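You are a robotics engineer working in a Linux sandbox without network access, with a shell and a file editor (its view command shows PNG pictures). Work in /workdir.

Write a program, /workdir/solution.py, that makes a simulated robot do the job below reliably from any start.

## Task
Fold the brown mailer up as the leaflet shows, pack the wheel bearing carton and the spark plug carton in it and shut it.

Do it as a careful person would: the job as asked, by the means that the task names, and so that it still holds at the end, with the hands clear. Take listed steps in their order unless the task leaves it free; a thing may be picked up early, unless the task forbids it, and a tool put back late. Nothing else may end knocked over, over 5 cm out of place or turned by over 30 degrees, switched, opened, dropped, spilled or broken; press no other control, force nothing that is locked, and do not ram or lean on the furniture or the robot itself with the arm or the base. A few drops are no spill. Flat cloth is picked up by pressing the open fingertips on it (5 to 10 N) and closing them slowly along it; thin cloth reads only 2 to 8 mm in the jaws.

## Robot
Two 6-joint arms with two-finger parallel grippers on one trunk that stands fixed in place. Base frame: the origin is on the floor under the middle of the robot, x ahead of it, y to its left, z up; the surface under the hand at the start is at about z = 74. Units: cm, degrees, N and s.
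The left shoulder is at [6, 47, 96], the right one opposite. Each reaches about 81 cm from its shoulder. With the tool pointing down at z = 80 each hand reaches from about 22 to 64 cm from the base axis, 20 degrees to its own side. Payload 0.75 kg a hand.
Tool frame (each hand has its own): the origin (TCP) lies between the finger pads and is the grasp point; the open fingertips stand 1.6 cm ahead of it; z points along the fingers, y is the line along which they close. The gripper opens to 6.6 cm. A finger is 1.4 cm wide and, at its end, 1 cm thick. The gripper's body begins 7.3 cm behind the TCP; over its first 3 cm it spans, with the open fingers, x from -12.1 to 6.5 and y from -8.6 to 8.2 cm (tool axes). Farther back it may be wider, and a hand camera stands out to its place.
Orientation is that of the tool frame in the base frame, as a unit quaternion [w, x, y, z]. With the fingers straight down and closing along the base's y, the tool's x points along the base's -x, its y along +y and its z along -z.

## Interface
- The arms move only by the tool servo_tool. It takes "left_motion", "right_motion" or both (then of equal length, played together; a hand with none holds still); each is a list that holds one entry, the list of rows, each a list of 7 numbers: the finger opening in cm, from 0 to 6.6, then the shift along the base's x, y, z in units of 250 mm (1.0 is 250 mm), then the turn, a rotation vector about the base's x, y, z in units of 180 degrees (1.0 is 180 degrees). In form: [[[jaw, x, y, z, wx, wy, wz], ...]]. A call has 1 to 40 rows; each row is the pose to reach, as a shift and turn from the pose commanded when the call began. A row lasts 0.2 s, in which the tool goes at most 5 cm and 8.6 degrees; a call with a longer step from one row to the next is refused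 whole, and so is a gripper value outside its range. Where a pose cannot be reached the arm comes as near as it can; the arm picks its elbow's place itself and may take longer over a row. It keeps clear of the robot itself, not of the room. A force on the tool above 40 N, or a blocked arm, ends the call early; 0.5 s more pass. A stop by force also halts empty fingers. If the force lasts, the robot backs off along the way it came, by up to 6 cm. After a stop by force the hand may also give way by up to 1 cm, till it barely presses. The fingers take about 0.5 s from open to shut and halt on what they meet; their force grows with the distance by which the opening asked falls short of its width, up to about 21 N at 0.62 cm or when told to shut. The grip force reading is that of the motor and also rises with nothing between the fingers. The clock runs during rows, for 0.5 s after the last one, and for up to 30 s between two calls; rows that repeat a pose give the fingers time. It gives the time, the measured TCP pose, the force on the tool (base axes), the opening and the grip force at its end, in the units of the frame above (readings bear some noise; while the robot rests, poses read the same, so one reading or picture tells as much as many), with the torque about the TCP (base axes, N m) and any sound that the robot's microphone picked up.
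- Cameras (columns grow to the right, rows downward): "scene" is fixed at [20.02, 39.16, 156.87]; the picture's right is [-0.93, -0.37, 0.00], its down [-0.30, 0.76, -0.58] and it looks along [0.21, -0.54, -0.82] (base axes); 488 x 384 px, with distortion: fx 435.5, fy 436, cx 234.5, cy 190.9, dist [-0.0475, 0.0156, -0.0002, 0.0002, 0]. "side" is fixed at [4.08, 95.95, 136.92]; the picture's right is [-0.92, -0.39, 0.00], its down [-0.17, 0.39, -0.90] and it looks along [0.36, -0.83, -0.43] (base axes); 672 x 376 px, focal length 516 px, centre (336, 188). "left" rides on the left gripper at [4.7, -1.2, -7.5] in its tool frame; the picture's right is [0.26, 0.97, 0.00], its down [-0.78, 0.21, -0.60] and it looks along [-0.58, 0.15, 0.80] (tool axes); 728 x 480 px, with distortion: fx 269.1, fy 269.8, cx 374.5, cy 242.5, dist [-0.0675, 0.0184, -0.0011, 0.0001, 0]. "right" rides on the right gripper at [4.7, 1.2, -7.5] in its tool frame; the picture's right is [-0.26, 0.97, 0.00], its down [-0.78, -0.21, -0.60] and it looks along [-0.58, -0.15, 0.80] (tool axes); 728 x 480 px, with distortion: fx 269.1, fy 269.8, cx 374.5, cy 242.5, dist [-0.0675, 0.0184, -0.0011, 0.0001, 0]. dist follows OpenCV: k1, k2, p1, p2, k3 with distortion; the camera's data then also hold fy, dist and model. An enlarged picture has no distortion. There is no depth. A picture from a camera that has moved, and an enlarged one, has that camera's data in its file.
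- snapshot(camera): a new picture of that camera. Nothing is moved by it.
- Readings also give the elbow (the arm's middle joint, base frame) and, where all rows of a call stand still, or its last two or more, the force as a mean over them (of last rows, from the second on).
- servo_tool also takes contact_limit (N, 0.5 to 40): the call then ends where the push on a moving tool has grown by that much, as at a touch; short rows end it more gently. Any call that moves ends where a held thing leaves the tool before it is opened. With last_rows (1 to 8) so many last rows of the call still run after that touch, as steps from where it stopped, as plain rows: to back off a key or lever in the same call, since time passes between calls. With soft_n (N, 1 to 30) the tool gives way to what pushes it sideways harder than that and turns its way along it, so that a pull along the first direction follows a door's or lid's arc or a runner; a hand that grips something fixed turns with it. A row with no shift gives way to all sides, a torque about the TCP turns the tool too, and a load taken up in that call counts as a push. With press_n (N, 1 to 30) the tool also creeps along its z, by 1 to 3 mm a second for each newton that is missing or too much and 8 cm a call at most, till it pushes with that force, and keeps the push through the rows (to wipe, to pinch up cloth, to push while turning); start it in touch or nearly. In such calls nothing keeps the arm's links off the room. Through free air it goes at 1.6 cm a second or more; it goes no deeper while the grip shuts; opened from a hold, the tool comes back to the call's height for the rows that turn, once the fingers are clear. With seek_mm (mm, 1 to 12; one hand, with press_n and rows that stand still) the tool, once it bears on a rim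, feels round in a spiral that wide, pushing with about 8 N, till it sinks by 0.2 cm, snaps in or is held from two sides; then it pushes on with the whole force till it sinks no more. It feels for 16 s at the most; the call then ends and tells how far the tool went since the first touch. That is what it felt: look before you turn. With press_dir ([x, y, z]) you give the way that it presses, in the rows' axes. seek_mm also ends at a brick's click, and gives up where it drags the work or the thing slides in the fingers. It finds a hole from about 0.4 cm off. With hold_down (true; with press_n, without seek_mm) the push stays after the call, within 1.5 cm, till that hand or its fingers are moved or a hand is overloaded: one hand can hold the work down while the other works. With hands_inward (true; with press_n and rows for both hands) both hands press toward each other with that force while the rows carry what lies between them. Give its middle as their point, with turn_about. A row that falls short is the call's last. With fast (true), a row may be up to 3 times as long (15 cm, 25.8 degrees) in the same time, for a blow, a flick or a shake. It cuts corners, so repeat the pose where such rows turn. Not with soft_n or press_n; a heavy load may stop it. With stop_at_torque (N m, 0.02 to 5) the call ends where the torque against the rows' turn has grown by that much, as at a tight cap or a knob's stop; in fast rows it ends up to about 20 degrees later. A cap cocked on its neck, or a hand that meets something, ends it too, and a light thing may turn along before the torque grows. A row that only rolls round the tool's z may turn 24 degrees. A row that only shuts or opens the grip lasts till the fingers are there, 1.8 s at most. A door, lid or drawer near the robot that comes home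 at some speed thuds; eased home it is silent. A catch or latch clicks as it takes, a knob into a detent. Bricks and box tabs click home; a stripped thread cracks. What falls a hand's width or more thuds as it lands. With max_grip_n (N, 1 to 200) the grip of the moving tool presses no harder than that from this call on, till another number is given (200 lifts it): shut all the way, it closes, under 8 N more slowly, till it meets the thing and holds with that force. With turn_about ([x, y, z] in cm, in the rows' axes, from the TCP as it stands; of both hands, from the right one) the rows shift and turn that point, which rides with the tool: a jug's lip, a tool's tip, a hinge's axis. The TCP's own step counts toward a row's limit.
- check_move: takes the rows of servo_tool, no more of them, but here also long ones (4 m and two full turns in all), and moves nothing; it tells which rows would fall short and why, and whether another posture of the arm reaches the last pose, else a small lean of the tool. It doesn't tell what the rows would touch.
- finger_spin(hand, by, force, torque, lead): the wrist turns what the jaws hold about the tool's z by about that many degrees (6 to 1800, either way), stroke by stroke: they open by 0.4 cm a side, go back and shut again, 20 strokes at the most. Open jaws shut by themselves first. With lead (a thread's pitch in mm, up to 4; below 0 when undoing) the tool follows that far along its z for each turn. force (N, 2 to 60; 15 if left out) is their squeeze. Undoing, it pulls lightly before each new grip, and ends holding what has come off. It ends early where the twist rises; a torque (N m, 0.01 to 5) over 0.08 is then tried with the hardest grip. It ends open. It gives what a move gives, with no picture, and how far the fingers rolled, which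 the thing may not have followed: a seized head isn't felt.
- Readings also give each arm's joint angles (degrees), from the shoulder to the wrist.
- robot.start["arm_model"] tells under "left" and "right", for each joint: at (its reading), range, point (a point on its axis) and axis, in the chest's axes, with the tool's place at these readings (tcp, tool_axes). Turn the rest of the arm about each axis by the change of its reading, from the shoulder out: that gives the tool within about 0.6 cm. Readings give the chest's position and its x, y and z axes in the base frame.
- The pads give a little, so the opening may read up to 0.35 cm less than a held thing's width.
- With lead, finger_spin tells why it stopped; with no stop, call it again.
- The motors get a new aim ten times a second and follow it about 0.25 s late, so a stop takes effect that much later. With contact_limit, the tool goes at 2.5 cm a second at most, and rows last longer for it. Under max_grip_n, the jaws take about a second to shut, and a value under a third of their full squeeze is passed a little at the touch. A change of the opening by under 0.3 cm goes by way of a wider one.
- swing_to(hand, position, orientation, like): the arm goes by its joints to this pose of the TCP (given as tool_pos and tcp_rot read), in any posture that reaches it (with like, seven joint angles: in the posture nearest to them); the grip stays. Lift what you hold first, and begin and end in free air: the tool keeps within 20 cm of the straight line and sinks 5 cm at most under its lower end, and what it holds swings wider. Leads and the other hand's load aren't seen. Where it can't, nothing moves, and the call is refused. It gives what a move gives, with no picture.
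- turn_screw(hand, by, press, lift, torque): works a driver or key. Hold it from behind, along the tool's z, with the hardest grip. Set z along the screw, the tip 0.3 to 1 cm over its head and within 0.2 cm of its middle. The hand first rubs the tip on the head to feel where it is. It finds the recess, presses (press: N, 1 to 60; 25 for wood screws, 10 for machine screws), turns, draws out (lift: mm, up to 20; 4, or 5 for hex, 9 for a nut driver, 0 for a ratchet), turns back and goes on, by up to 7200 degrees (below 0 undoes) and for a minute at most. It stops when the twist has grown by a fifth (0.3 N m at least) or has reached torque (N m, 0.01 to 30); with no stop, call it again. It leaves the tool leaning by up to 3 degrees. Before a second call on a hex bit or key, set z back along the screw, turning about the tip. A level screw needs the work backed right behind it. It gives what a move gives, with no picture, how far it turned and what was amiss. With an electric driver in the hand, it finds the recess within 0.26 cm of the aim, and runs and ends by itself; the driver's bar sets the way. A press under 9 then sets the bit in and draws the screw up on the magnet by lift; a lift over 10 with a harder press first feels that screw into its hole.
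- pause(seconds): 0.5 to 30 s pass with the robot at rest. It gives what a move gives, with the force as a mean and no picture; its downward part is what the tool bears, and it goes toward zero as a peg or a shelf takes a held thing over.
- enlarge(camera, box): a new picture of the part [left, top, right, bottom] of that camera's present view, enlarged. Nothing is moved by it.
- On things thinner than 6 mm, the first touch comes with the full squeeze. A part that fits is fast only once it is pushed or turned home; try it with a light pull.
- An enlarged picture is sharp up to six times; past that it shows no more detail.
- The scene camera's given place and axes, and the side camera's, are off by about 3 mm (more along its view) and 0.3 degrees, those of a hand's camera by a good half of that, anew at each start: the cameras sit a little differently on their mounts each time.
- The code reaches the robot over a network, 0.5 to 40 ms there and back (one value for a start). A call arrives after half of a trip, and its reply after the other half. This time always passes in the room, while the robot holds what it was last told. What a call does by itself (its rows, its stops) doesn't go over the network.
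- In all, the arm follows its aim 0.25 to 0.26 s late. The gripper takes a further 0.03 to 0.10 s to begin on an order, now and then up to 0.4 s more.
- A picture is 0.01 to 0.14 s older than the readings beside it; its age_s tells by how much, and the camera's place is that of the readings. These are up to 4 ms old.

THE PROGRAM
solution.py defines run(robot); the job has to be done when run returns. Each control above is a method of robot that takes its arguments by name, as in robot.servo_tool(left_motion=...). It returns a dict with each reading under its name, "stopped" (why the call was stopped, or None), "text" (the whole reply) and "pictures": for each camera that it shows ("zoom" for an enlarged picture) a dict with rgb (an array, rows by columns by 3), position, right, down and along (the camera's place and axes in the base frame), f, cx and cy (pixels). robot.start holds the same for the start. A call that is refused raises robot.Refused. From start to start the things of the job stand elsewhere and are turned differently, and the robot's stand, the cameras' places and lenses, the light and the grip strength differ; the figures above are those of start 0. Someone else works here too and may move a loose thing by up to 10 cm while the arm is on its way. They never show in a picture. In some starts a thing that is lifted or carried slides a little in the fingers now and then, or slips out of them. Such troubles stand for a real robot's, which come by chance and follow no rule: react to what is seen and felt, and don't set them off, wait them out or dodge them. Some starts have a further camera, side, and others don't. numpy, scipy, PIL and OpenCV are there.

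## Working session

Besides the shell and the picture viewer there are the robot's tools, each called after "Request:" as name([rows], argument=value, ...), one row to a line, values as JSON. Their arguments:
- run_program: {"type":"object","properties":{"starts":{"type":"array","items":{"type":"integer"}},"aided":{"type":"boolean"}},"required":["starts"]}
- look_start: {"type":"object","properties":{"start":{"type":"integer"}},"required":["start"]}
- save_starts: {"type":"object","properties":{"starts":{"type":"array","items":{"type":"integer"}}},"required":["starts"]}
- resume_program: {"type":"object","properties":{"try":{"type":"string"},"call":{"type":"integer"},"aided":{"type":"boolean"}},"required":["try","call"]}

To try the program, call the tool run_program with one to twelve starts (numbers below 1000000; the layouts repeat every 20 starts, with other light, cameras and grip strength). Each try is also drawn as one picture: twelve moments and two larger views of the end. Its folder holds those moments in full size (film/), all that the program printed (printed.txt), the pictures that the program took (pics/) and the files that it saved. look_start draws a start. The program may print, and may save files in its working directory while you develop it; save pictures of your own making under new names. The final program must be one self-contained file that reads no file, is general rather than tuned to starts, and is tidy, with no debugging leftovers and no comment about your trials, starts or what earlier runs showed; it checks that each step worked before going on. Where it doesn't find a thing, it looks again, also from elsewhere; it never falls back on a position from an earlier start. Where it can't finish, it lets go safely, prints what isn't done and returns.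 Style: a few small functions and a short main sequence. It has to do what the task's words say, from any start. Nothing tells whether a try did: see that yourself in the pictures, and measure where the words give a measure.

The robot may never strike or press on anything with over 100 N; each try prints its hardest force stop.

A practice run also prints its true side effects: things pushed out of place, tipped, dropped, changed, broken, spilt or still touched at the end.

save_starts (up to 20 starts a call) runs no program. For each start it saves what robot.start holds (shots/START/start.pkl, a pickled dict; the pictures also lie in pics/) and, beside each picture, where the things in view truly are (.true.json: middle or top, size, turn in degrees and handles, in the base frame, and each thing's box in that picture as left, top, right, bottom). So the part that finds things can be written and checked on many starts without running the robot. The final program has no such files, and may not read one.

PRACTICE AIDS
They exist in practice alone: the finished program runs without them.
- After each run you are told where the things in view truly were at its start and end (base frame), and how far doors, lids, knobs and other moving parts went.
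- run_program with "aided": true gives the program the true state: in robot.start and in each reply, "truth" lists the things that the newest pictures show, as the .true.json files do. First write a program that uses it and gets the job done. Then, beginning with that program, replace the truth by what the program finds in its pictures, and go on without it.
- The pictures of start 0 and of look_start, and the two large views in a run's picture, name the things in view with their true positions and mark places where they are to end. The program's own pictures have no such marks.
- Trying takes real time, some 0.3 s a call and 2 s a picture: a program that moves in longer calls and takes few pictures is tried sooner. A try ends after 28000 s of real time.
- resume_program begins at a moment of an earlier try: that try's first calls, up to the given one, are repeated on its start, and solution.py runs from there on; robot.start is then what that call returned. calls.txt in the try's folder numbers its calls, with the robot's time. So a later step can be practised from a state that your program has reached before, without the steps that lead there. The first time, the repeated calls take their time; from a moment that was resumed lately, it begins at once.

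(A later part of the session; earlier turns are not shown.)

Request:
run_program(starts=[23,32,27,21,24,25,29,33,34,35,36,37], aided=true)

```text
start 23: the program ran to its end; ended at 1085 s after 610 calls; force stops 0; side effects: none; picture: runs/050_start23/film.png
truly, at the start (base frame, cm): brown mailer middle [34.2, -1.5, 74.1], turned -103.0 degrees; wheel bearing carton middle [55.1, -18.9, 74.8], turned 70.0 degrees; brown mailer inside top [34.6, -1.6, 74.2], turned -103.0 degrees; spark plug carton middle [28.1, -27.3, 75.0], turned -139.0 degrees; brown mailer left outer wall middle [36.7, 9.8, 74.1], turned to -0.0 degrees (shut 90.0, open 0.0); brown mailer left front ear middle [29.3, 10.2, 74.1], turned to -0.0 degrees (shut 90.0, open 0.0); brown mailer left back ear middle [43.7, 7.0, 74.1], turned to 0.0 degrees (shut 90.0, open 0.0); brown mailer left wall top middle [37.4, 12.9, 74.1], turned to -0.0 degrees (shut 90.0, open 0.0); brown mailer front wall middle [26.9, 0.1, 74.1], turned to 0.0 degrees (shut 90.0, open 0.0); brown mailer back wall middle [41.6, -3.2, 74.1], turned to -0.0 degrees (shut 90.0, open 0.0); brown mailer left inner wall middle [38.1, 15.9, 74.1], turned to -0.0 degrees (shut 90.0, open 0.0); brown mailer left lid wing middle [51.0, 4.9, 74.1], turned to 0.0 degrees (shut 90.0, open 0.0); brown mailer lid middle [48.8, -4.8, 74.1], turned to -0.0 degrees (shut 90.0, open 0.0); brown mailer right outer wall middle [31.7, -12.8, 74.1], turned to -0.0 degrees (shut 90.0, open 0.0); brown mailer right front ear middle [24.8, -10.0, 74.1], turned to -0.0 degrees (shut 90.0, open 0.0); brown mailer right back ear middle [39.2, -13.2, 74.1], turned to 0.0 degrees (shut 90.0, open 0.0)
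truly, at the end (base frame, cm): brown mailer middle [37.8, 0.9, 74.1], turned -89.0 degrees; wheel bearing carton middle [37.1, -2.0, 75.0], turned -180.0 degrees; brown mailer inside top [38.2, 0.9, 74.2], turned -89.0 degrees; spark plug carton middle [40.8, 4.1, 75.3], turned 90.0 degrees; brown mailer left wall top middle [37.6, 9.3, 80.0], turned to 89.5 degrees (shut 90.0, open 0.0); brown mailer right wall top middle [37.9, -7.5, 80.0], turned to 87.2 degrees (shut 90.0, open 0.0); brown mailer left front ear middle [34.6, 9.2, 77.1], turned to 89.3 degrees (shut 90.0, open 0.0); brown mailer left outer wall middle [37.6, 9.5, 77.1], turned to 89.5 degrees (shut 90.0, open 0.0); brown mailer left lid wing middle [37.9, 8.6, 77.6], turned to 90.9 degrees (shut 90.0, open 0.0); brown mailer left inner wall middle [37.6, 9.0, 77.1], turned to 89.8 degrees (shut 90.0, open 0.0); brown mailer left back ear middle [40.3, 9.3, 76.9], turned to 89.4 degrees (shut 90.0, open 0.0); brown mailer right front ear middle [34.9, -7.5, 77.1], turned to 89.3 degrees (shut 90.0, open 0.0); brown mailer right outer wall middle [37.9, -7.7, 77.1], turned to 89.5 degrees (shut 90.0, open 0.0); brown mailer right lid wing middle [38.2, -6.8, 77.6], turned to 91.8 degrees (shut 90.0, open 0.0); brown mailer right inner wall middle [37.9, -7.2, 77.1], turned to 92.1 degrees (shut 90.0, open 0.0); brown mailer right back ear middle [40.5, -7.4, 76.9], turned to 89.4 degrees (shut 90.0, open 0.0)
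truly, parts that move: brown mailer left outer wall turns from 90 (shut) to 0 (open) degrees: -0 at the start, -1.1 to 90.4 on the way, 89.5 at the end; brown mailer left front ear turns from 90 (shut) to 0 (open) degrees: -0 at the start, -3.9 to 155.2 on the way, 89.3 at the end; brown mailer left back ear turns from 90 (shut) to 0 (open) degrees: 0 at the start, -15.4 to 146.1 on the way, 89.4 at the end; brown mailer left wall top turns from 90 (shut) to 0 (open) degrees: -0 at the start, -0.3 to 102.9 on the way, 89.5 at the end; brown mailer front wall turns from 90 (shut) to 0 (open) degrees: 0 at the start, 0 to 141.4 on the way, 82.1 at the end; brown mailer back wall turns from 90 (shut) to 0 (open) degrees: -0 at the start, -0.5 to 148.1 on the way, 89.1 at the end; brown mailer left inner wall turns from 90 (shut) to 0 (open) degrees: -0 at the start, -0 to 108.3 on the way, 89.8 at the end; brown mailer left lid wing turns from 90 (shut) to 0 (open) degrees: 0 at the start, -1.3 to 162 on the way, 90.9 at the end
/j6.6] lid=94 tuck=86 
  look a76 t1085 [] front=99 tuck=90 x=37.3 
The mailer is packed and shut.

start 32: the program ran to its end; ended at 1165 s after 687 calls; force stops 0; side effects: none; picture: runs/050_start32/film.png
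truly, at the start (base frame, cm): brown mailer middle [33.4, 6.1, 74.1], turned -133.0 degrees; wheel bearing carton middle [47.1, -28.4, 74.8], turned -30.0 degrees; brown mailer inside top [33.7, 5.8, 74.2], turned -133.0 degrees; spark plug carton middle [28.2, -21.7, 75.0], turned 159.0 degrees; brown mailer front wall middle [27.9, 11.2, 74.1], turned to 0.0 degrees (shut 90.0, open 0.0); brown mailer right front ear middle [21.0, 3.5, 74.1], turned to -0.0 degrees (shut 90.0, open 0.0); brown mailer right outer wall middle [25.6, -2.4, 74.1], turned to -0.0 degrees (shut 90.0, open 0.0); brown mailer back wall middle [39.0, 1.0, 74.1], turned to -0.0 degrees (shut 90.0, open 0.0); brown mailer right wall top middle [23.4, -4.8, 74.1], turned to -0.0 degrees (shut 90.0, open 0.0); brown mailer right back ear middle [31.8, -6.5, 74.1], turned to 0.0 degrees (shut 90.0, open 0.0); brown mailer left front ear middle [35.0, 18.7, 74.1], turned to -0.0 degrees (shut 90.0, open 0.0); brown mailer right inner wall middle [21.3, -7.1, 74.1], turned to -0.0 degrees (shut 90.0, open 0.0); brown mailer right lid wing middle [37.7, -11.4, 74.1], turned to 0.0 degrees (shut 90.0, open 0.0); brown mailer left outer wall middle [41.2, 14.6, 74.1], turned to -0.0 degrees (shut 90.0, open 0.0); brown mailer left back ear middle [45.8, 8.7, 74.1], turned to 0.0 degrees (shut 90.0, open 0.0); brown mailer left wall top middle [43.4, 16.9, 74.1], turned to -0.0 degrees (shut 90.0, open 0.0)
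truly, at the end (base frame, cm): brown mailer middle [37.3, 1.1, 74.1], turned -88.0 degrees; spark plug carton middle [38.8, 4.3, 76.0], turned -92.0 degrees; brown mailer left wall top middle [37.1, 9.5, 80.0], turned to 90.0 degrees (shut 90.0, open 0.0); brown mailer right wall top middle [37.6, -7.2, 80.0], turned to 87.7 degrees (shut 90.0, open 0.0); brown mailer left lid wing middle [37.2, 8.9, 77.6], turned to 89.0 degrees (shut 90.0, open 0.0); brown mailer left outer wall middle [37.1, 9.7, 77.1], turned to 89.5 degrees (shut 90.0, open 0.0); brown mailer left front ear middle [34.1, 9.4, 77.1], turned to 89.3 degrees (shut 90.0, open 0.0); brown mailer left inner wall middle [37.1, 9.2, 77.1], turned to 89.3 degrees (shut 90.0, open 0.0); brown mailer left back ear middle [39.7, 9.6, 76.8], turned to 89.4 degrees (shut 90.0, open 0.0); brown mailer right front ear middle [34.6, -7.3, 77.1], turned to 89.3 degrees (shut 90.0, open 0.0); brown mailer right outer wall middle [37.6, -7.5, 77.1], turned to 89.5 degrees (shut 90.0, open 0.0); brown mailer right lid wing middle [37.7, -6.5, 77.6], turned to 92.5 degrees (shut 90.0, open 0.0); brown mailer right inner wall middle [37.6, -7.0, 77.1], turned to 91.6 degrees (shut 90.0, open 0.0); brown mailer right back ear middle [40.2, -7.2, 76.8], turned to 89.4 degrees (shut 90.0, open 0.0); brown mailer lid middle [37.4, 1.1, 79.8], turned to 91.8 degrees (shut 90.0, open 0.0); brown mailer tuck flap middle [32.9, 1.0, 76.9], turned to 87.6 degrees (shut 90.0, open 0.0)
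truly, parts that move: brown mailer front wall turns from 90 (shut) to 0 (open) degrees: 0 at the start, 0 to 141.2 on the way, 82.4 at the end; brown mailer right front ear turns from 90 (shut) to 0 (open) degrees: -0 at the start, -4.4 to 153.6 on the way, 89.3 at the end; brown mailer right outer wall turns from 90 (shut) to 0 (open) degrees: -0 at the start, -1.1 to 90.3 on the way, 89.5 at the end; brown mailer back wall turns from 90 (shut) to 0 (open) degrees: -0 at the start, -0.6 to 148 on the way, 90.8 at the end; brown mailer right wall top turns from 90 (shut) to 0 (open) degrees: -0 at the start, -0.3 to 90.3 on the way, 87.7 at the end; brown mailer right back ear turns from 90 (shut) to 0 (open) degrees: 0 at the start, -1.5 to 141.4 on the way, 89.4 at the end; brown mailer left front ear turns from 90 (shut) to 0 (open) degrees: -0 at the start, -3.6 to 153.3 on the way, 89.3 at the end; brown mailer right inner wall turns from 90 (shut) to 0 (open) degrees: -0 at the start, -0 to 108.5 on the way, 91.6 at the end
k a97 t1165 [] lid=87 tuck=90 Ltop=84 Lfe=80 Rfe=79 !Lfe=89 !Rfe=89
The mailer is packed and shut.

start 27: the program ran to its end; ended at 1114 s after 631 calls; force stops 0; side effects: none; picture: runs/050_start27/film.png
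truly, at the start (base frame, cm): brown mailer middle [36.2, 5.3, 74.1], turned -59.0 degrees; wheel bearing carton middle [41.9, -13.5, 74.9], turned 121.0 degrees; brown mailer inside top [36.6, 5.5, 74.2], turned -59.0 degrees; spark plug carton middle [52.3, -23.1, 75.0], turned -100.0 degrees; brown mailer left front ear middle [24.6, 10.2, 74.1], turned to 0.0 degrees (shut 90.0, open 0.0); brown mailer left outer wall middle [30.2, 15.1, 74.1], turned to -0.0 degrees (shut 90.0, open 0.0); brown mailer front wall middle [29.8, 1.4, 74.1], turned to 0.0 degrees (shut 90.0, open 0.0); brown mailer left wall top middle [28.6, 17.9, 74.1], turned to -0.0 degrees (shut 90.0, open 0.0); brown mailer left inner wall middle [26.9, 20.5, 74.1], turned to -0.0 degrees (shut 90.0, open 0.0); brown mailer left back ear middle [37.1, 17.9, 74.1], turned to 0.0 degrees (shut 90.0, open 0.0); brown mailer right inner wall middle [45.6, -9.9, 74.1], turned to 0.0 degrees (shut 90.0, open 0.0); brown mailer back wall middle [42.7, 9.2, 74.1], turned to -0.0 degrees (shut 90.0, open 0.0); brown mailer right wall top middle [43.9, -7.3, 74.1], turned to -0.0 degrees (shut 90.0, open 0.0); brown mailer right front ear middle [35.3, -7.4, 74.1], turned to 0.0 degrees (shut 90.0, open 0.0); brown mailer right outer wall middle [42.3, -4.6, 74.1], turned to -0.0 degrees (shut 90.0, open 0.0); brown mailer left lid wing middle [43.9, 21.6, 74.1], turned to -0.0 degrees (shut 90.0, open 0.0)
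truly, at the end (base frame, cm): brown mailer middle [37.4, 0.5, 74.1], turned -90.0 degrees; wheel bearing carton middle [36.3, -2.5, 75.0], turned -92.0 degrees; brown mailer inside top [37.8, 0.5, 74.2], turned -90.0 degrees; spark plug carton middle [40.6, 3.7, 75.3], turned -88.0 degrees; brown mailer left wall top middle [37.4, 8.9, 80.0], turned to 88.5 degrees (shut 90.0, open 0.0); brown mailer right wall top middle [37.4, -7.9, 80.0], turned to 87.2 degrees (shut 90.0, open 0.0); brown mailer left lid wing middle [37.5, 8.3, 77.6], turned to 89.5 degrees (shut 90.0, open 0.0); brown mailer left outer wall middle [37.4, 9.1, 77.1], turned to 89.5 degrees (shut 90.0, open 0.0); brown mailer left front ear middle [34.4, 8.9, 77.1], turned to 89.3 degrees (shut 90.0, open 0.0); brown mailer left inner wall middle [37.4, 8.6, 77.1], turned to 90.8 degrees (shut 90.0, open 0.0); brown mailer left back ear middle [40.0, 8.9, 76.8], turned to 89.4 degrees (shut 90.0, open 0.0); brown mailer right front ear middle [34.4, -7.8, 77.1], turned to 89.3 degrees (shut 90.0, open 0.0); brown mailer right outer wall middle [37.4, -8.1, 77.1], turned to 89.5 degrees (shut 90.0, open 0.0); brown mailer right lid wing middle [37.5, -7.2, 77.6], turned to 90.8 degrees (shut 90.0, open 0.0); brown mailer right inner wall middle [37.4, -7.6, 77.1], turned to 92.1 degrees (shut 90.0, open 0.0); brown mailer right back ear middle [40.0, -7.8, 76.8], turned to 89.4 degrees (shut 90.0, open 0.0)
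truly, parts that move: brown mailer left front ear turns from 90 (shut) to 0 (open) degrees: 0 at the start, -3.8 to 153.9 on the way, 89.3 at the end; brown mailer left outer wall turns from 90 (shut) to 0 (open) degrees: -0 at the start, -1.1 to 90.4 on the way, 89.5 at the end; brown mailer front wall turns from 90 (shut) to 0 (open) degrees: 0 at the start, 0 to 141.3 on the way, 82.5 at the end; brown mailer left wall top turns from 90 (shut) to 0 (open) degrees: -0 at the start, -0 to 102.9 on the way, 88.5 at the end; brown mailer left inner wall turns from 90 (shut) to 0 (open) degrees: -0 at the start, -0 to 107.7 on the way, 90.8 at the end; brown mailer left back ear turns from 90 (shut) to 0 (open) degrees: 0 at the start, -21.3 to 141.7 on the way, 89.4 at the end; brown mailer right inner wall turns from 90 (shut) to 0 (open) degrees: 0 at the start, 0 to 108.7 on the way, 92.1 at the end; brown mailer back wall turns from 90 (shut) to 0 (open) degrees: -0 at the start, -0.4 to 149.8 on the way, 91.1 at the end
 [l0.4/10N/j6.6] lid=91 tuck=88 
  look a95 t1114 [] lid=87 x=37.2 
The mailer is packed and shut.

start 21: the program ran to its end; ended at 1076 s after 673 calls; force stops 9, the hardest at 40 N; side effects: none; picture: runs/050_start21/film.png
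truly, at the start (base frame, cm): brown mailer middle [41.5, 6.9, 74.1], turned -152.0 degrees; wheel bearing carton middle [60.6, -27.1, 74.8], turned 25.0 degrees; brown mailer inside top [41.7, 6.5, 74.2], turned -152.0 degrees; spark plug carton middle [40.6, -32.6, 75.0], turned 15.0 degrees; brown mailer right front ear middle [28.9, 8.6, 74.1], turned to -0.0 degrees (shut 90.0, open 0.0); brown mailer front wall middle [38.0, 13.5, 74.1], turned to 0.0 degrees (shut 90.0, open 0.0); brown mailer right outer wall middle [31.3, 1.5, 74.1], turned to -0.0 degrees (shut 90.0, open 0.0); brown mailer right wall top middle [28.4, 0.0, 74.1], turned to -0.0 degrees (shut 90.0, open 0.0); brown mailer right lid wing middle [39.7, -11.1, 74.1], turned to 0.0 degrees (shut 90.0, open 0.0); brown mailer tuck flap middle [51.7, -12.7, 74.1], turned to -0.0 degrees (shut 90.0, open 0.0); brown mailer right inner wall middle [25.7, -1.4, 74.1], turned to -0.0 degrees (shut 90.0, open 0.0); brown mailer right back ear middle [35.8, -4.5, 74.1], turned to 0.0 degrees (shut 90.0, open 0.0); brown mailer back wall middle [45.0, 0.2, 74.1], turned to -0.0 degrees (shut 90.0, open 0.0); brown mailer left front ear middle [47.2, 18.2, 74.1], turned to -0.0 degrees (shut 90.0, open 0.0); brown mailer left outer wall middle [51.7, 12.2, 74.1], turned to -0.0 degrees (shut 90.0, open 0.0); brown mailer lid middle [48.4, -6.4, 74.1], turned to -0.0 degrees (shut 90.0, open 0.0)
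truly, at the end (base frame, cm): brown mailer middle [38.2, -3.4, 74.1], turned -90.0 degrees; wheel bearing carton middle [27.7, -26.9, 74.8], turned -90.0 degrees; brown mailer inside top [38.6, -3.4, 74.2], turned -90.0 degrees; spark plug carton middle [46.8, -27.1, 75.0], turned -1.0 degrees; brown mailer right lid wing middle [43.6, -13.3, 84.5], turned to 0.8 degrees (shut 90.0, open 0.0); brown mailer tuck flap middle [44.1, -3.3, 91.6], turned to 0.1 degrees (shut 90.0, open 0.0); brown mailer left lid wing middle [43.5, 6.6, 84.5], turned to -1.4 degrees (shut 90.0, open 0.0); brown mailer right inner wall middle [38.4, -21.2, 75.3], turned to 0.8 degrees (shut 90.0, open 0.0); brown mailer right front ear middle [35.7, -11.7, 76.8], turned to 92.8 degrees (shut 90.0, open 0.0); brown mailer right wall top middle [38.3, -18.1, 74.8], turned to 0.8 degrees (shut 90.0, open 0.0); brown mailer right back ear middle [41.1, -11.8, 77.0], turned to 88.6 degrees (shut 90.0, open 0.0); brown mailer lid middle [43.6, -3.3, 84.5], turned to -0.4 degrees (shut 90.0, open 0.0); brown mailer right outer wall middle [38.3, -14.9, 74.4], turned to 6.7 degrees (shut 90.0, open 0.0); brown mailer left wall top middle [38.1, 5.0, 80.0], turned to 86.8 degrees (shut 90.0, open 0.0); brown mailer left outer wall middle [38.1, 5.2, 77.1], turned to 89.5 degrees (shut 90.0, open 0.0); brown mailer left inner wall middle [38.1, 4.7, 77.2], turned to 92.5 degrees (shut 90.0, open 0.0)
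truly, parts that move: brown mailer right front ear turns from 90 (shut) to 0 (open) degrees: -0 at the start, -5.4 to 155.8 on the way, 92.8 at the end; brown mailer front wall turns from 90 (shut) to 0 (open) degrees: 0 at the start, -0.4 to 142 on the way, 91.3 at the end; brown mailer right outer wall turns from 90 (shut) to 0 (open) degrees: -0 at the start, -0.6 to 18.9 on the way, 6.7 at the end; brown mailer right wall top turns from 90 (shut) to 0 (open) degrees: -0 at the start, -0 to 0.8 on the way, 0.8 at the end; brown mailer right lid wing turns from 90 (shut) to 0 (open) degrees: 0 at the start, -13.1 to 81.5 on the way, 0.8 at the end; brown mailer tuck flap turns from 90 (shut) to 0 (open) degrees: -0 at the start, -0 to 0.2 on the way, 0.1 at the end; brown mailer right inner wall turns from 90 (shut) to 0 (open) degrees: -0 at the start, -0 to 0.8 on the way, 0.8 at the end; brown mailer right back ear turns from 90 (shut) to 0 (open) degrees: 0 at the start, -5.5 to 149.3 on the way, 88.6 at the end
aring carton'], pack ['spark plug carton'], fold_tuck [-1], fold_wing [-1], fold_wing [1], shut []

start 24: the program ran to its end; ended at 1186 s after 710 calls; force stops 0; side effects: none; picture: runs/050_start24/film.png
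truly, at the start (base frame, cm): brown mailer middle [40.0, 5.6, 74.1], turned 175.0 degrees; wheel bearing carton middle [29.5, -22.5, 74.8], turned -13.0 degrees; brown mailer inside top [39.9, 5.2, 74.2], turned 175.0 degrees; spark plug carton middle [45.3, -25.4, 75.0], turned -125.0 degrees; brown mailer tuck flap middle [37.9, -16.4, 74.1], turned to -0.0 degrees (shut 90.0, open 0.0); brown mailer right outer wall middle [28.5, 6.7, 74.1], turned to -0.0 degrees (shut 90.0, open 0.0); brown mailer right wall top middle [25.3, 7.0, 74.1], turned to -0.0 degrees (shut 90.0, open 0.0); brown mailer right inner wall middle [22.2, 7.3, 74.1], turned to -0.0 degrees (shut 90.0, open 0.0); brown mailer right back ear middle [29.0, -0.7, 74.1], turned to 0.0 degrees (shut 90.0, open 0.0); brown mailer right front ear middle [30.4, 13.9, 74.1], turned to -0.0 degrees (shut 90.0, open 0.0); brown mailer lid middle [38.6, -9.3, 74.1], turned to -0.0 degrees (shut 90.0, open 0.0); brown mailer right lid wing middle [28.7, -8.4, 74.1], turned to 0.0 degrees (shut 90.0, open 0.0); brown mailer back wall middle [39.3, -1.9, 74.1], turned to -0.0 degrees (shut 90.0, open 0.0); brown mailer front wall middle [40.7, 13.1, 74.1], turned to 0.0 degrees (shut 90.0, open 0.0); brown mailer left lid wing middle [48.5, -10.2, 74.1], turned to 0.0 degrees (shut 90.0, open 0.0); brown mailer left back ear middle [49.6, -2.6, 74.1], turned to 0.0 degrees (shut 90.0, open 0.0)
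truly, at the end (base frame, cm): brown mailer middle [36.9, 0.9, 74.1], turned -89.0 degrees; wheel bearing carton middle [36.5, -2.0, 75.0], turned 91.0 degrees; brown mailer inside top [37.3, 0.9, 74.2], turned -89.0 degrees; spark plug carton middle [40.3, 4.2, 75.3], turned -90.0 degrees; brown mailer left wall top middle [36.8, 9.3, 80.0], turned to 86.1 degrees (shut 90.0, open 0.0); brown mailer right wall top middle [37.1, -7.5, 80.0], turned to 85.7 degrees (shut 90.0, open 0.0); brown mailer left lid wing middle [36.8, 8.6, 77.7], turned to 91.0 degrees (shut 90.0, open 0.0); brown mailer left outer wall middle [36.8, 9.5, 77.1], turned to 89.6 degrees (shut 90.0, open 0.0); brown mailer left front ear middle [33.8, 9.2, 77.1], turned to 89.3 degrees (shut 90.0, open 0.0); brown mailer left inner wall middle [36.8, 9.0, 77.2], turned to 93.2 degrees (shut 90.0, open 0.0); brown mailer left back ear middle [39.3, 9.3, 76.8], turned to 89.4 degrees (shut 90.0, open 0.0); brown mailer right front ear middle [34.0, -7.5, 77.1], turned to 89.3 degrees (shut 90.0, open 0.0); brown mailer right outer wall middle [37.1, -7.7, 77.1], turned to 89.6 degrees (shut 90.0, open 0.0); brown mailer right lid wing middle [37.0, -6.8, 77.7], turned to 91.2 degrees (shut 90.0, open 0.0); brown mailer right inner wall middle [37.0, -7.2, 77.2], turned to 93.6 degrees (shut 90.0, open 0.0); brown mailer right back ear middle [39.6, -7.4, 76.8], turned to 89.4 degrees (shut 90.0, open 0.0)
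truly, parts that move: brown mailer tuck flap turns from 90 (shut) to 0 (open) degrees: -0 at the start, -10.1 to 121.6 on the way, 88.9 at the end; brown mailer right outer wall turns from 90 (shut) to 0 (open) degrees: -0 at the start, -0.7 to 90.6 on the way, 89.6 at the end; brown mailer right wall top turns from 90 (shut) to 0 (open) degrees: -0 at the start, -0 to 94.7 on the way, 85.7 at the end; brown mailer right inner wall turns from 90 (shut) to 0 (open) degrees: -0 at the start, -0 to 109 on the way, 93.6 at the end; brown mailer right back ear turns from 90 (shut) to 0 (open) degrees: 0 at the start, -2.6 to 148.5 on the way, 89.4 at the end; brown mailer right front ear turns from 90 (shut) to 0 (open) degrees: -0 at the start, -4.8 to 156 on the way, 89.3 at the end; brown mailer lid turns from 90 (shut) to 0 (open) degrees: -0 at the start, -0.5 to 91.2 on the way, 90.4 at the end; brown mailer right lid wing turns from 90 (shut) to 0 (open) degrees: 0 at the start, -12.9 to 154.8 on the way, 91.2 at the end
 [l0.4/11N/j6.6] tuck=89 lid=90 x=36.9 
  look a96 t1186 [] lid=86 
The mailer is packed and shut.

start 25: the program ran to its end; ended at 1015 s after 605 calls; force stops 6, the hardest at 41 N; side effects: none; picture: runs/050_start25/film.png
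truly, at the start (base frame, cm): brown mailer middle [37.2, 4.8, 74.1], turned -66.0 degrees; wheel bearing carton middle [26.5, -16.6, 74.8], turned -164.0 degrees; brown mailer inside top [37.6, 4.9, 74.2], turned -66.0 degrees; spark plug carton middle [43.1, -26.2, 75.0], turned 171.0 degrees; brown mailer left outer wall middle [32.6, 15.4, 74.1], turned to -0.0 degrees (shut 90.0, open 0.0); brown mailer left front ear middle [26.3, 11.3, 74.1], turned to -0.0 degrees (shut 90.0, open 0.0); brown mailer left wall top middle [31.3, 18.3, 74.1], turned to -0.0 degrees (shut 90.0, open 0.0); brown mailer left back ear middle [39.8, 17.2, 74.1], turned to 0.0 degrees (shut 90.0, open 0.0); brown mailer front wall middle [30.3, 1.8, 74.1], turned to 0.0 degrees (shut 90.0, open 0.0); brown mailer back wall middle [44.1, 7.8, 74.1], turned to -0.0 degrees (shut 90.0, open 0.0); brown mailer left inner wall middle [30.0, 21.1, 74.1], turned to -0.0 degrees (shut 90.0, open 0.0); brown mailer right front ear middle [34.6, -7.6, 74.1], turned to -0.0 degrees (shut 90.0, open 0.0); brown mailer left lid wing middle [47.0, 19.9, 74.1], turned to 0.0 degrees (shut 90.0, open 0.0); brown mailer lid middle [50.9, 10.8, 74.1], turned to -0.0 degrees (shut 90.0, open 0.0); brown mailer right outer wall middle [41.8, -5.8, 74.1], turned to -0.0 degrees (shut 90.0, open 0.0); brown mailer right inner wall middle [44.4, -11.6, 74.1], turned to -0.0 degrees (shut 90.0, open 0.0)
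truly, at the end (base frame, cm): brown mailer middle [38.2, -3.2, 74.1], turned -89.0 degrees; wheel bearing carton middle [28.2, -26.8, 74.8], turned -179.0 degrees; brown mailer inside top [38.6, -3.2, 74.2], turned -89.0 degrees; spark plug carton middle [46.9, -26.8, 75.0], turned 180.0 degrees; brown mailer right lid wing middle [42.9, -13.1, 84.5], turned to 0.9 degrees (shut 90.0, open 0.0); brown mailer tuck flap middle [42.8, -3.1, 91.6], turned to 0.1 degrees (shut 90.0, open 0.0); brown mailer left lid wing middle [42.6, 6.8, 84.5], turned to 1.3 degrees (shut 90.0, open 0.0); brown mailer right inner wall middle [38.4, -20.9, 75.4], turned to 0.7 degrees (shut 90.0, open 0.0); brown mailer right front ear middle [35.7, -11.6, 76.9], turned to 90.5 degrees (shut 90.0, open 0.0); brown mailer right wall top middle [38.4, -17.9, 74.9], turned to 0.7 degrees (shut 90.0, open 0.0); brown mailer right back ear middle [40.9, -11.6, 76.9], turned to 87.0 degrees (shut 90.0, open 0.0); brown mailer lid middle [42.8, -3.1, 84.5], turned to 0.3 degrees (shut 90.0, open 0.0); brown mailer right outer wall middle [38.4, -14.7, 74.5], turned to 7.7 degrees (shut 90.0, open 0.0); brown mailer left wall top middle [38.1, 5.2, 80.0], turned to 86.2 degrees (shut 90.0, open 0.0); brown mailer left outer wall middle [38.1, 5.4, 77.1], turned to 89.5 degrees (shut 90.0, open 0.0); brown mailer left front ear middle [35.5, 5.1, 76.9], turned to 89.4 degrees (shut 90.0, open 0.0)
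truly, parts that move: brown mailer left outer wall turns from 90 (shut) to 0 (open) degrees: -0 at the start, -1.4 to 90.6 on the way, 89.5 at the end; brown mailer left front ear turns from 90 (shut) to 0 (open) degrees: -0 at the start, -4.2 to 154.3 on the way, 89.4 at the end; brown mailer left wall top turns from 90 (shut) to 0 (open) degrees: -0 at the start, -0 to 87.4 on the way, 86.2 at the end; brown mailer left back ear turns from 90 (shut) to 0 (open) degrees: 0 at the start, -16.3 to 153.3 on the way, 91.3 at the end; brown mailer front wall turns from 90 (shut) to 0 (open) degrees: 0 at the start, 0 to 141.8 on the way, 90 at the end; brown mailer back wall turns from 90 (shut) to 0 (open) degrees: -0 at the start, -0.5 to 148.3 on the way, 89.9 at the end; brown mailer left inner wall turns from 90 (shut) to 0 (open) degrees: -0 at the start, -0 to 109.8 on the way, 93.1 at the end; brown mailer right front ear turns from 90 (shut) to 0 (open) degrees: -0 at the start, -5.3 to 153.3 on the way, 90.5 at the end
aring carton'], pack ['spark plug carton'], fold_tuck [-1], fold_wing [-1], fold_wing [1], shut []

start 29: the program ran to its end; ended at 1167 s after 671 calls; force stops 0; side effects: none; picture: runs/050_start29/film.png
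truly, at the start (base frame, cm): brown mailer middle [32.7, 4.7, 74.1], turned -64.0 degrees; wheel bearing carton middle [53.9, -20.9, 74.8], turned -137.0 degrees; brown mailer inside top [33.0, 4.9, 74.2], turned -64.0 degrees; spark plug carton middle [30.4, -25.4, 75.0], turned 151.0 degrees; brown mailer right inner wall middle [40.5, -11.3, 74.1], turned to -0.0 degrees (shut 90.0, open 0.0); brown mailer back wall middle [39.4, 8.1, 74.1], turned to -0.0 degrees (shut 90.0, open 0.0); brown mailer left back ear middle [34.7, 17.2, 74.1], turned to 0.0 degrees (shut 90.0, open 0.0); brown mailer left outer wall middle [27.6, 15.1, 74.1], turned to -0.0 degrees (shut 90.0, open 0.0); brown mailer right wall top middle [39.2, -8.5, 74.1], turned to -0.0 degrees (shut 90.0, open 0.0); brown mailer left wall top middle [26.2, 17.9, 74.1], turned to -0.0 degrees (shut 90.0, open 0.0); brown mailer front wall middle [25.9, 1.4, 74.1], turned to 0.0 degrees (shut 90.0, open 0.0); brown mailer left front ear middle [21.5, 10.7, 74.1], turned to -0.0 degrees (shut 90.0, open 0.0); brown mailer lid middle [46.1, 11.3, 74.1], turned to -0.0 degrees (shut 90.0, open 0.0); brown mailer right outer wall middle [37.8, -5.6, 74.1], turned to -0.0 degrees (shut 90.0, open 0.0); brown mailer left lid wing middle [41.8, 20.3, 74.1], turned to 0.0 degrees (shut 90.0, open 0.0); brown mailer left inner wall middle [24.8, 20.7, 74.1], turned to -0.0 degrees (shut 90.0, open 0.0)
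truly, at the end (base frame, cm): brown mailer middle [36.1, 0.7, 74.1], turned -89.0 degrees; wheel bearing carton middle [35.3, -2.2, 75.0], turned 3.0 degrees; brown mailer inside top [36.5, 0.7, 74.2], turned -89.0 degrees; spark plug carton middle [37.8, 3.9, 76.0], turned 87.0 degrees; brown mailer left wall top middle [35.9, 9.1, 80.0], turned to 92.8 degrees (shut 90.0, open 0.0); brown mailer right wall top middle [36.3, -7.7, 80.0], turned to 88.9 degrees (shut 90.0, open 0.0); brown mailer left lid wing middle [36.0, 8.5, 77.6], turned to 89.0 degrees (shut 90.0, open 0.0); brown mailer left outer wall middle [35.9, 9.3, 77.1], turned to 89.6 degrees (shut 90.0, open 0.0); brown mailer left front ear middle [32.9, 9.0, 77.1], turned to 89.3 degrees (shut 90.0, open 0.0); brown mailer left inner wall middle [35.9, 8.8, 77.1], turned to 86.5 degrees (shut 90.0, open 0.0); brown mailer left back ear middle [38.5, 9.1, 76.8], turned to 89.4 degrees (shut 90.0, open 0.0); brown mailer right front ear middle [33.3, -7.7, 77.1], turned to 89.3 degrees (shut 90.0, open 0.0); brown mailer right outer wall middle [36.3, -7.9, 77.1], turned to 89.5 degrees (shut 90.0, open 0.0); brown mailer right lid wing middle [36.3, -7.0, 77.6], turned to 90.1 degrees (shut 90.0, open 0.0); brown mailer right inner wall middle [36.3, -7.4, 77.1], turned to 90.3 degrees (shut 90.0, open 0.0); brown mailer right back ear middle [38.8, -7.6, 76.8], turned to 89.4 degrees (shut 90.0, open 0.0)
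truly, parts that move: brown mailer right inner wall turns from 90 (shut) to 0 (open) degrees: -0 at the start, -0 to 108.3 on the way, 90.3 at the end; brown mailer back wall turns from 90 (shut) to 0 (open) degrees: -0 at the start, -0.5 to 149.7 on the way, 91.3 at the end; brown mailer left back ear turns from 90 (shut) to 0 (open) degrees: 0 at the start, -20.8 to 148.3 on the way, 89.4 at the end; brown mailer left outer wall turns from 90 (shut) to 0 (open) degrees: -0 at the start, -1.4 to 90.4 on the way, 89.6 at the end; brown mailer right wall top turns from 90 (shut) to 0 (open) degrees: -0 at the start, -0.2 to 94.5 on the way, 88.9 at the end; brown mailer left wall top turns from 90 (shut) to 0 (open) degrees: -0 at the start, -0.3 to 102.6 on the way, 92.8 at the end; brown mailer front wall turns from 90 (shut) to 0 (open) degrees: 0 at the start, 0 to 142.1 on the way, 83 at the end; brown mailer left front ear turns from 90 (shut) to 0 (open) degrees: -0 at the start, -4.6 to 153.1 on the way, 89.3 at the end
 tuck=96 lid=81 
  look a95 t1167 [] lid=86 tuck=89 x=37.0 yaw=-89 
The mailer is packed and shut.

start 33: the program ran to its end; ended at 1091 s after 624 calls; force stops 0; side effects: none; picture: runs/050_start33/film.png
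truly, at the start (base frame, cm): brown mailer middle [36.0, 2.7, 74.1], turned -107.0 degrees; wheel bearing carton middle [29.5, -20.9, 74.8], turned -135.0 degrees; brown mailer inside top [36.3, 2.6, 74.2], turned -107.0 degrees; spark plug carton middle [46.1, -25.8, 75.0], turned 113.0 degrees; brown mailer front wall middle [28.8, 4.9, 74.1], turned to 0.0 degrees (shut 90.0, open 0.0); brown mailer back wall middle [43.2, 0.5, 74.1], turned to -0.0 degrees (shut 90.0, open 0.0); brown mailer left outer wall middle [39.3, 13.7, 74.1], turned to -0.0 degrees (shut 90.0, open 0.0); brown mailer left front ear middle [31.9, 14.7, 74.1], turned to -0.0 degrees (shut 90.0, open 0.0); brown mailer left back ear middle [46.0, 10.4, 74.1], turned to 0.0 degrees (shut 90.0, open 0.0); brown mailer left wall top middle [40.2, 16.8, 74.1], turned to -0.0 degrees (shut 90.0, open 0.0); brown mailer right outer wall middle [32.6, -8.4, 74.1], turned to -0.0 degrees (shut 90.0, open 0.0); brown mailer right front ear middle [25.9, -5.1, 74.1], turned to -0.0 degrees (shut 90.0, open 0.0); brown mailer right back ear middle [40.0, -9.3, 74.1], turned to 0.0 degrees (shut 90.0, open 0.0); brown mailer left inner wall middle [41.1, 19.8, 74.1], turned to -0.0 degrees (shut 90.0, open 0.0); brown mailer lid middle [50.3, -1.7, 74.1], turned to -0.0 degrees (shut 90.0, open 0.0); brown mailer right wall top middle [31.7, -11.4, 74.1], turned to -0.0 degrees (shut 90.0, open 0.0)
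truly, at the end (base frame, cm): brown mailer middle [37.8, 0.7, 74.1], turned -89.0 degrees; wheel bearing carton middle [37.2, -2.3, 75.0], turned 1.0 degrees; brown mailer inside top [38.2, 0.7, 74.2], turned -89.0 degrees; spark plug carton middle [41.2, 3.7, 75.3], turned 91.0 degrees; brown mailer left wall top middle [37.6, 9.1, 80.0], turned to 91.3 degrees (shut 90.0, open 0.0); brown mailer right wall top middle [38.0, -7.6, 80.0], turned to 88.1 degrees (shut 90.0, open 0.0); brown mailer left outer wall middle [37.6, 9.3, 77.1], turned to 89.5 degrees (shut 90.0, open 0.0); brown mailer left front ear middle [34.6, 9.0, 77.1], turned to 89.3 degrees (shut 90.0, open 0.0); brown mailer left lid wing middle [37.7, 8.4, 77.6], turned to 92.8 degrees (shut 90.0, open 0.0); brown mailer left inner wall middle [37.6, 8.8, 77.1], turned to 88.0 degrees (shut 90.0, open 0.0); brown mailer left back ear middle [40.1, 9.2, 76.8], turned to 89.4 degrees (shut 90.0, open 0.0); brown mailer right front ear middle [35.0, -7.7, 77.1], turned to 89.3 degrees (shut 90.0, open 0.0); brown mailer right outer wall middle [38.0, -7.9, 77.1], turned to 89.5 degrees (shut 90.0, open 0.0); brown mailer right lid wing middle [38.0, -6.9, 77.6], turned to 93.0 degrees (shut 90.0, open 0.0); brown mailer right inner wall middle [38.0, -7.3, 77.1], turned to 91.2 degrees (shut 90.0, open 0.0); brown mailer right back ear middle [40.5, -7.6, 76.8], turned to 89.4 degrees (shut 90.0, open 0.0)
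truly, parts that move: brown mailer front wall turns from 90 (shut) to 0 (open) degrees: 0 at the start, 0 to 141.5 on the way, 82.6 at the end; brown mailer back wall turns from 90 (shut) to 0 (open) degrees: -0 at the start, -0.6 to 148.2 on the way, 91.2 at the end; brown mailer left outer wall turns from 90 (shut) to 0 (open) degrees: -0 at the start, -1.1 to 90.4 on the way, 89.5 at the end; brown mailer left front ear turns from 90 (shut) to 0 (open) degrees: -0 at the start, -3.9 to 155.5 on the way, 89.3 at the end; brown mailer left back ear turns from 90 (shut) to 0 (open) degrees: 0 at the start, -15.5 to 147.7 on the way, 89.4 at the end; brown mailer left wall top turns from 90 (shut) to 0 (open) degrees: -0 at the start, -0 to 103.1 on the way, 91.3 at the end; brown mailer right outer wall turns from 90 (shut) to 0 (open) degrees: -0 at the start, -0.7 to 90.3 on the way, 89.5 at the end; brown mailer right front ear turns from 90 (shut) to 0 (open) degrees: -0 at the start, -4.6 to 153.2 on the way, 89.3 at the end
.pressed t1059 [l0.4/8N/j6.6] tuck=88 lid=91 
  look a97 t1091 []  
The mailer is packed and shut.

start 34: the program ran to its end; ended at 1168 s after 686 calls; force stops 0; side effects: none; picture: runs/050_start34/film.png
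truly, at the start (base frame, cm): brown mailer middle [33.1, 4.8, 74.1], turned -128.0 degrees; wheel bearing carton middle [49.6, -16.5, 74.9], turned -70.0 degrees; brown mailer inside top [33.4, 4.5, 74.2], turned -128.0 degrees; spark plug carton middle [40.9, -24.7, 75.0], turned 162.0 degrees; brown mailer right lid wing middle [38.7, -12.3, 74.1], turned to 0.0 degrees (shut 90.0, open 0.0); brown mailer right back ear middle [32.5, -7.9, 74.1], turned to 0.0 degrees (shut 90.0, open 0.0); brown mailer front wall middle [27.2, 9.4, 74.1], turned to -0.0 degrees (shut 90.0, open 0.0); brown mailer right inner wall middle [22.0, -9.2, 74.1], turned to -0.0 degrees (shut 90.0, open 0.0); brown mailer right wall top middle [24.0, -6.8, 74.1], turned to -0.0 degrees (shut 90.0, open 0.0); brown mailer right front ear middle [20.9, 1.3, 74.1], turned to 0.0 degrees (shut 90.0, open 0.0); brown mailer right outer wall middle [25.9, -4.3, 74.1], turned to 0.0 degrees (shut 90.0, open 0.0); brown mailer lid middle [44.9, -4.6, 74.1], turned to 0.0 degrees (shut 90.0, open 0.0); brown mailer tuck flap middle [50.4, -9.0, 74.1], turned to -0.0 degrees (shut 90.0, open 0.0); brown mailer back wall middle [39.0, 0.1, 74.1], turned to -0.0 degrees (shut 90.0, open 0.0); brown mailer left front ear middle [33.8, 17.4, 74.1], turned to -0.0 degrees (shut 90.0, open 0.0); brown mailer left outer wall middle [40.3, 13.8, 74.1], turned to -0.0 degrees (shut 90.0, open 0.0)
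truly, at the end (base frame, cm): brown mailer middle [37.3, 0.5, 74.1], turned -89.0 degrees; wheel bearing carton middle [36.8, -2.5, 75.0], turned 92.0 degrees; brown mailer inside top [37.7, 0.5, 74.2], turned -89.0 degrees; spark plug carton middle [39.5, 3.7, 76.0], turned -95.0 degrees; brown mailer left wall top middle [37.1, 8.9, 80.0], turned to 88.6 degrees (shut 90.0, open 0.0); brown mailer right wall top middle [37.4, -7.9, 80.0], turned to 87.1 degrees (shut 90.0, open 0.0); brown mailer left lid wing middle [37.0, 8.3, 78.1], turned to 88.9 degrees (shut 90.0, open 0.0); brown mailer left outer wall middle [37.1, 9.1, 77.1], turned to 89.5 degrees (shut 90.0, open 0.0); brown mailer left front ear middle [34.1, 8.8, 77.1], turned to 89.3 degrees (shut 90.0, open 0.0); brown mailer left inner wall middle [37.1, 8.6, 77.1], turned to 90.7 degrees (shut 90.0, open 0.0); brown mailer right lid wing middle [37.2, -7.2, 78.1], turned to 90.6 degrees (shut 90.0, open 0.0); brown mailer left back ear middle [39.7, 8.9, 76.8], turned to 89.4 degrees (shut 90.0, open 0.0); brown mailer right front ear middle [34.4, -7.9, 77.1], turned to 89.3 degrees (shut 90.0, open 0.0); brown mailer right outer wall middle [37.4, -8.1, 77.1], turned to 89.5 degrees (shut 90.0, open 0.0); brown mailer right inner wall middle [37.4, -7.6, 77.1], turned to 92.2 degrees (shut 90.0, open 0.0); brown mailer right back ear middle [40.0, -7.8, 76.8], turned to 89.4 degrees (shut 90.0, open 0.0)
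truly, parts that move: brown mailer right lid wing turns from 90 (shut) to 0 (open) degrees: 0 at the start, -12.9 to 157.1 on the way, 90.6 at the end; brown mailer right back ear turns from 90 (shut) to 0 (open) degrees: 0 at the start, -8.3 to 150.2 on the way, 89.4 at the end; brown mailer front wall turns from 90 (shut) to 0 (open) degrees: -0 at the start, -0 to 141.5 on the way, 82.3 at the end; brown mailer right inner wall turns from 90 (shut) to 0 (open) degrees: -0 at the start, -0 to 108.2 on the way, 92.2 at the end; brown mailer right wall top turns from 90 (shut) to 0 (open) degrees: -0 at the start, -0 to 88.7 on the way, 87.1 at the end; brown mailer right front ear turns from 90 (shut) to 0 (open) degrees: 0 at the start, -5.4 to 153 on the way, 89.3 at the end; brown mailer right outer wall turns from 90 (shut) to 0 (open) degrees: 0 at the start, -2 to 90.5 on the way, 89.5 at the end; brown mailer lid turns from 90 (shut) to 0 (open) degrees: 0 at the start, -2.6 to 85.9 on the way, 85.8 at the end
5] lid=79 x=37.3 
  look a97 t1167 [] lid=90 tuck=90 y=1.0 !Lwin=89
The mailer is packed and shut.

start 35: the program ran to its end; ended at 1161 s after 679 calls; force stops 0; side effects: none; picture: runs/050_start35/film.png
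truly, at the start (base frame, cm): brown mailer middle [36.1, -6.1, 74.1], turned -117.0 degrees; wheel bearing carton middle [37.3, -27.7, 74.8], turned -66.0 degrees; brown mailer inside top [36.5, -6.3, 74.2], turned -117.0 degrees; spark plug carton middle [24.7, -29.2, 75.0], turned 75.0 degrees; brown mailer right inner wall middle [28.1, -22.0, 74.1], turned to -0.0 degrees (shut 90.0, open 0.0); brown mailer front wall middle [29.4, -2.7, 74.1], turned to 0.0 degrees (shut 90.0, open 0.0); brown mailer left front ear middle [34.2, 6.4, 74.1], turned to -0.0 degrees (shut 90.0, open 0.0); brown mailer right wall top middle [29.5, -19.2, 74.1], turned to -0.0 degrees (shut 90.0, open 0.0); brown mailer right lid wing middle [45.0, -21.8, 74.1], turned to 0.0 degrees (shut 90.0, open 0.0); brown mailer right back ear middle [38.0, -18.6, 74.1], turned to 0.0 degrees (shut 90.0, open 0.0); brown mailer left outer wall middle [41.4, 4.2, 74.1], turned to -0.0 degrees (shut 90.0, open 0.0); brown mailer left wall top middle [42.8, 7.0, 74.1], turned to -0.0 degrees (shut 90.0, open 0.0); brown mailer right outer wall middle [30.9, -16.4, 74.1], turned to -0.0 degrees (shut 90.0, open 0.0); brown mailer right front ear middle [24.9, -12.0, 74.1], turned to -0.0 degrees (shut 90.0, open 0.0); brown mailer left inner wall middle [44.2, 9.8, 74.1], turned to -0.0 degrees (shut 90.0, open 0.0); brown mailer back wall middle [42.9, -9.5, 74.1], turned to -0.0 degrees (shut 90.0, open 0.0)
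truly, at the end (base frame, cm): brown mailer middle [37.0, 0.8, 74.1], turned -89.0 degrees; wheel bearing carton middle [36.3, -2.2, 75.0], turned 91.0 degrees; brown mailer inside top [37.4, 0.8, 74.2], turned -89.0 degrees; spark plug carton middle [40.2, 3.5, 75.3], turned 90.0 degrees; brown mailer left wall top middle [36.8, 9.2, 80.0], turned to 87.4 degrees (shut 90.0, open 0.0); brown mailer right wall top middle [37.2, -7.6, 80.0], turned to 86.6 degrees (shut 90.0, open 0.0); brown mailer left outer wall middle [36.8, 9.4, 77.1], turned to 89.5 degrees (shut 90.0, open 0.0); brown mailer left lid wing middle [37.0, 8.6, 77.6], turned to 90.4 degrees (shut 90.0, open 0.0); brown mailer left front ear middle [33.8, 9.1, 77.1], turned to 89.4 degrees (shut 90.0, open 0.0); brown mailer left inner wall middle [36.8, 8.9, 77.1], turned to 91.9 degrees (shut 90.0, open 0.0); brown mailer left back ear middle [39.4, 9.2, 76.9], turned to 89.4 degrees (shut 90.0, open 0.0); brown mailer right front ear middle [34.2, -7.6, 77.1], turned to 89.5 degrees (shut 90.0, open 0.0); brown mailer right outer wall middle [37.2, -7.8, 77.1], turned to 89.5 degrees (shut 90.0, open 0.0); brown mailer right lid wing middle [37.4, -6.8, 77.6], turned to 92.1 degrees (shut 90.0, open 0.0); brown mailer right inner wall middle [37.2, -7.3, 77.2], turned to 92.7 degrees (shut 90.0, open 0.0); brown mailer right back ear middle [39.8, -7.5, 76.9], turned to 89.4 degrees (shut 90.0, open 0.0)
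truly, parts that move: brown mailer right inner wall turns from 90 (shut) to 0 (open) degrees: -0 at the start, -0 to 108 on the way, 92.7 at the end; brown mailer front wall turns from 90 (shut) to 0 (open) degrees: 0 at the start, 0 to 142.1 on the way, 82.1 at the end; brown mailer left front ear turns from 90 (shut) to 0 (open) degrees: -0 at the start, -4.6 to 153.4 on the way, 89.4 at the end; brown mailer right wall top turns from 90 (shut) to 0 (open) degrees: -0 at the start, -0 to 88.1 on the way, 86.6 at the end; brown mailer right lid wing turns from 90 (shut) to 0 (open) degrees: 0 at the start, -12.5 to 154 on the way, 92.1 at the end; brown mailer right back ear turns from 90 (shut) to 0 (open) degrees: 0 at the start, -1.2 to 147.5 on the way, 89.4 at the end; brown mailer left outer wall turns from 90 (shut) to 0 (open) degrees: -0 at the start, -1.5 to 90.3 on the way, 89.5 at the end; brown mailer left wall top turns from 90 (shut) to 0 (open) degrees: -0 at the start, -0.2 to 94.3 on the way, 87.4 at the end
29 [l0.4/9N/j6.6] lid=93 tuck=86 
  look a97 t1161 [] lid=88 y=1.2 
The mailer is packed and shut.

start 36: the program ran to its end; ended at 1304 s after 804 calls; force stops 0; side effects: none; picture: runs/050_start36/film.png
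truly, at the start (base frame, cm): brown mailer middle [39.8, 0.0, 74.1], turned 40.0 degrees; wheel bearing carton middle [50.5, -17.5, 74.8], turned 149.0 degrees; brown mailer inside top [39.6, 0.3, 74.2], turned 40.0 degrees; spark plug carton middle [26.1, -23.6, 75.0], turned -95.0 degrees; brown mailer back wall middle [35.0, 5.8, 74.1], turned to -0.0 degrees (shut 90.0, open 0.0); brown mailer lid middle [30.2, 11.5, 74.1], turned to -0.0 degrees (shut 90.0, open 0.0); brown mailer right back ear middle [43.0, 12.3, 74.1], turned to 0.0 degrees (shut 90.0, open 0.0); brown mailer right lid wing middle [37.7, 17.9, 74.1], turned to 0.0 degrees (shut 90.0, open 0.0); brown mailer left back ear middle [27.2, -1.0, 74.1], turned to 0.0 degrees (shut 90.0, open 0.0); brown mailer left lid wing middle [22.6, 5.1, 74.1], turned to 0.0 degrees (shut 90.0, open 0.0); brown mailer tuck flap middle [25.6, 16.9, 74.1], turned to -0.0 degrees (shut 90.0, open 0.0); brown mailer right outer wall middle [48.7, 7.4, 74.1], turned to -0.0 degrees (shut 90.0, open 0.0); brown mailer left outer wall middle [31.0, -7.4, 74.1], turned to -0.0 degrees (shut 90.0, open 0.0); brown mailer right wall top middle [51.1, 9.5, 74.1], turned to -0.0 degrees (shut 90.0, open 0.0); brown mailer front wall middle [44.7, -5.7, 74.1], turned to 0.0 degrees (shut 90.0, open 0.0); brown mailer left wall top middle [28.6, -9.5, 74.1], turned to -0.0 degrees (shut 90.0, open 0.0)
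truly, at the end (base frame, cm): brown mailer middle [37.7, 0.7, 74.1], turned -89.0 degrees; spark plug carton middle [41.1, 3.8, 75.3], turned 91.0 degrees; brown mailer left wall top middle [37.6, 9.1, 80.0], turned to 88.1 degrees (shut 90.0, open 0.0); brown mailer right wall top middle [37.8, -7.7, 80.0], turned to 86.7 degrees (shut 90.0, open 0.0); brown mailer left outer wall middle [37.6, 9.3, 77.1], turned to 89.5 degrees (shut 90.0, open 0.0); brown mailer left front ear middle [34.6, 9.0, 77.1], turned to 89.3 degrees (shut 90.0, open 0.0); brown mailer left lid wing middle [37.7, 8.4, 77.6], turned to 92.1 degrees (shut 90.0, open 0.0); brown mailer left inner wall middle [37.6, 8.8, 77.1], turned to 91.2 degrees (shut 90.0, open 0.0); brown mailer left back ear middle [40.2, 9.1, 76.8], turned to 89.4 degrees (shut 90.0, open 0.0); brown mailer right front ear middle [34.8, -7.7, 77.1], turned to 89.3 degrees (shut 90.0, open 0.0); brown mailer right outer wall middle [37.8, -7.9, 77.1], turned to 89.5 degrees (shut 90.0, open 0.0); brown mailer right lid wing middle [37.9, -7.0, 77.6], turned to 91.0 degrees (shut 90.0, open 0.0); brown mailer right inner wall middle [37.8, -7.4, 77.2], turned to 92.6 degrees (shut 90.0, open 0.0); brown mailer right back ear middle [40.4, -7.6, 76.8], turned to 89.4 degrees (shut 90.0, open 0.0); brown mailer lid middle [37.7, 0.7, 79.8], turned to 92.0 degrees (shut 90.0, open 0.0); brown mailer tuck flap middle [33.3, 0.7, 76.9], turned to 87.3 degrees (shut 90.0, open 0.0)
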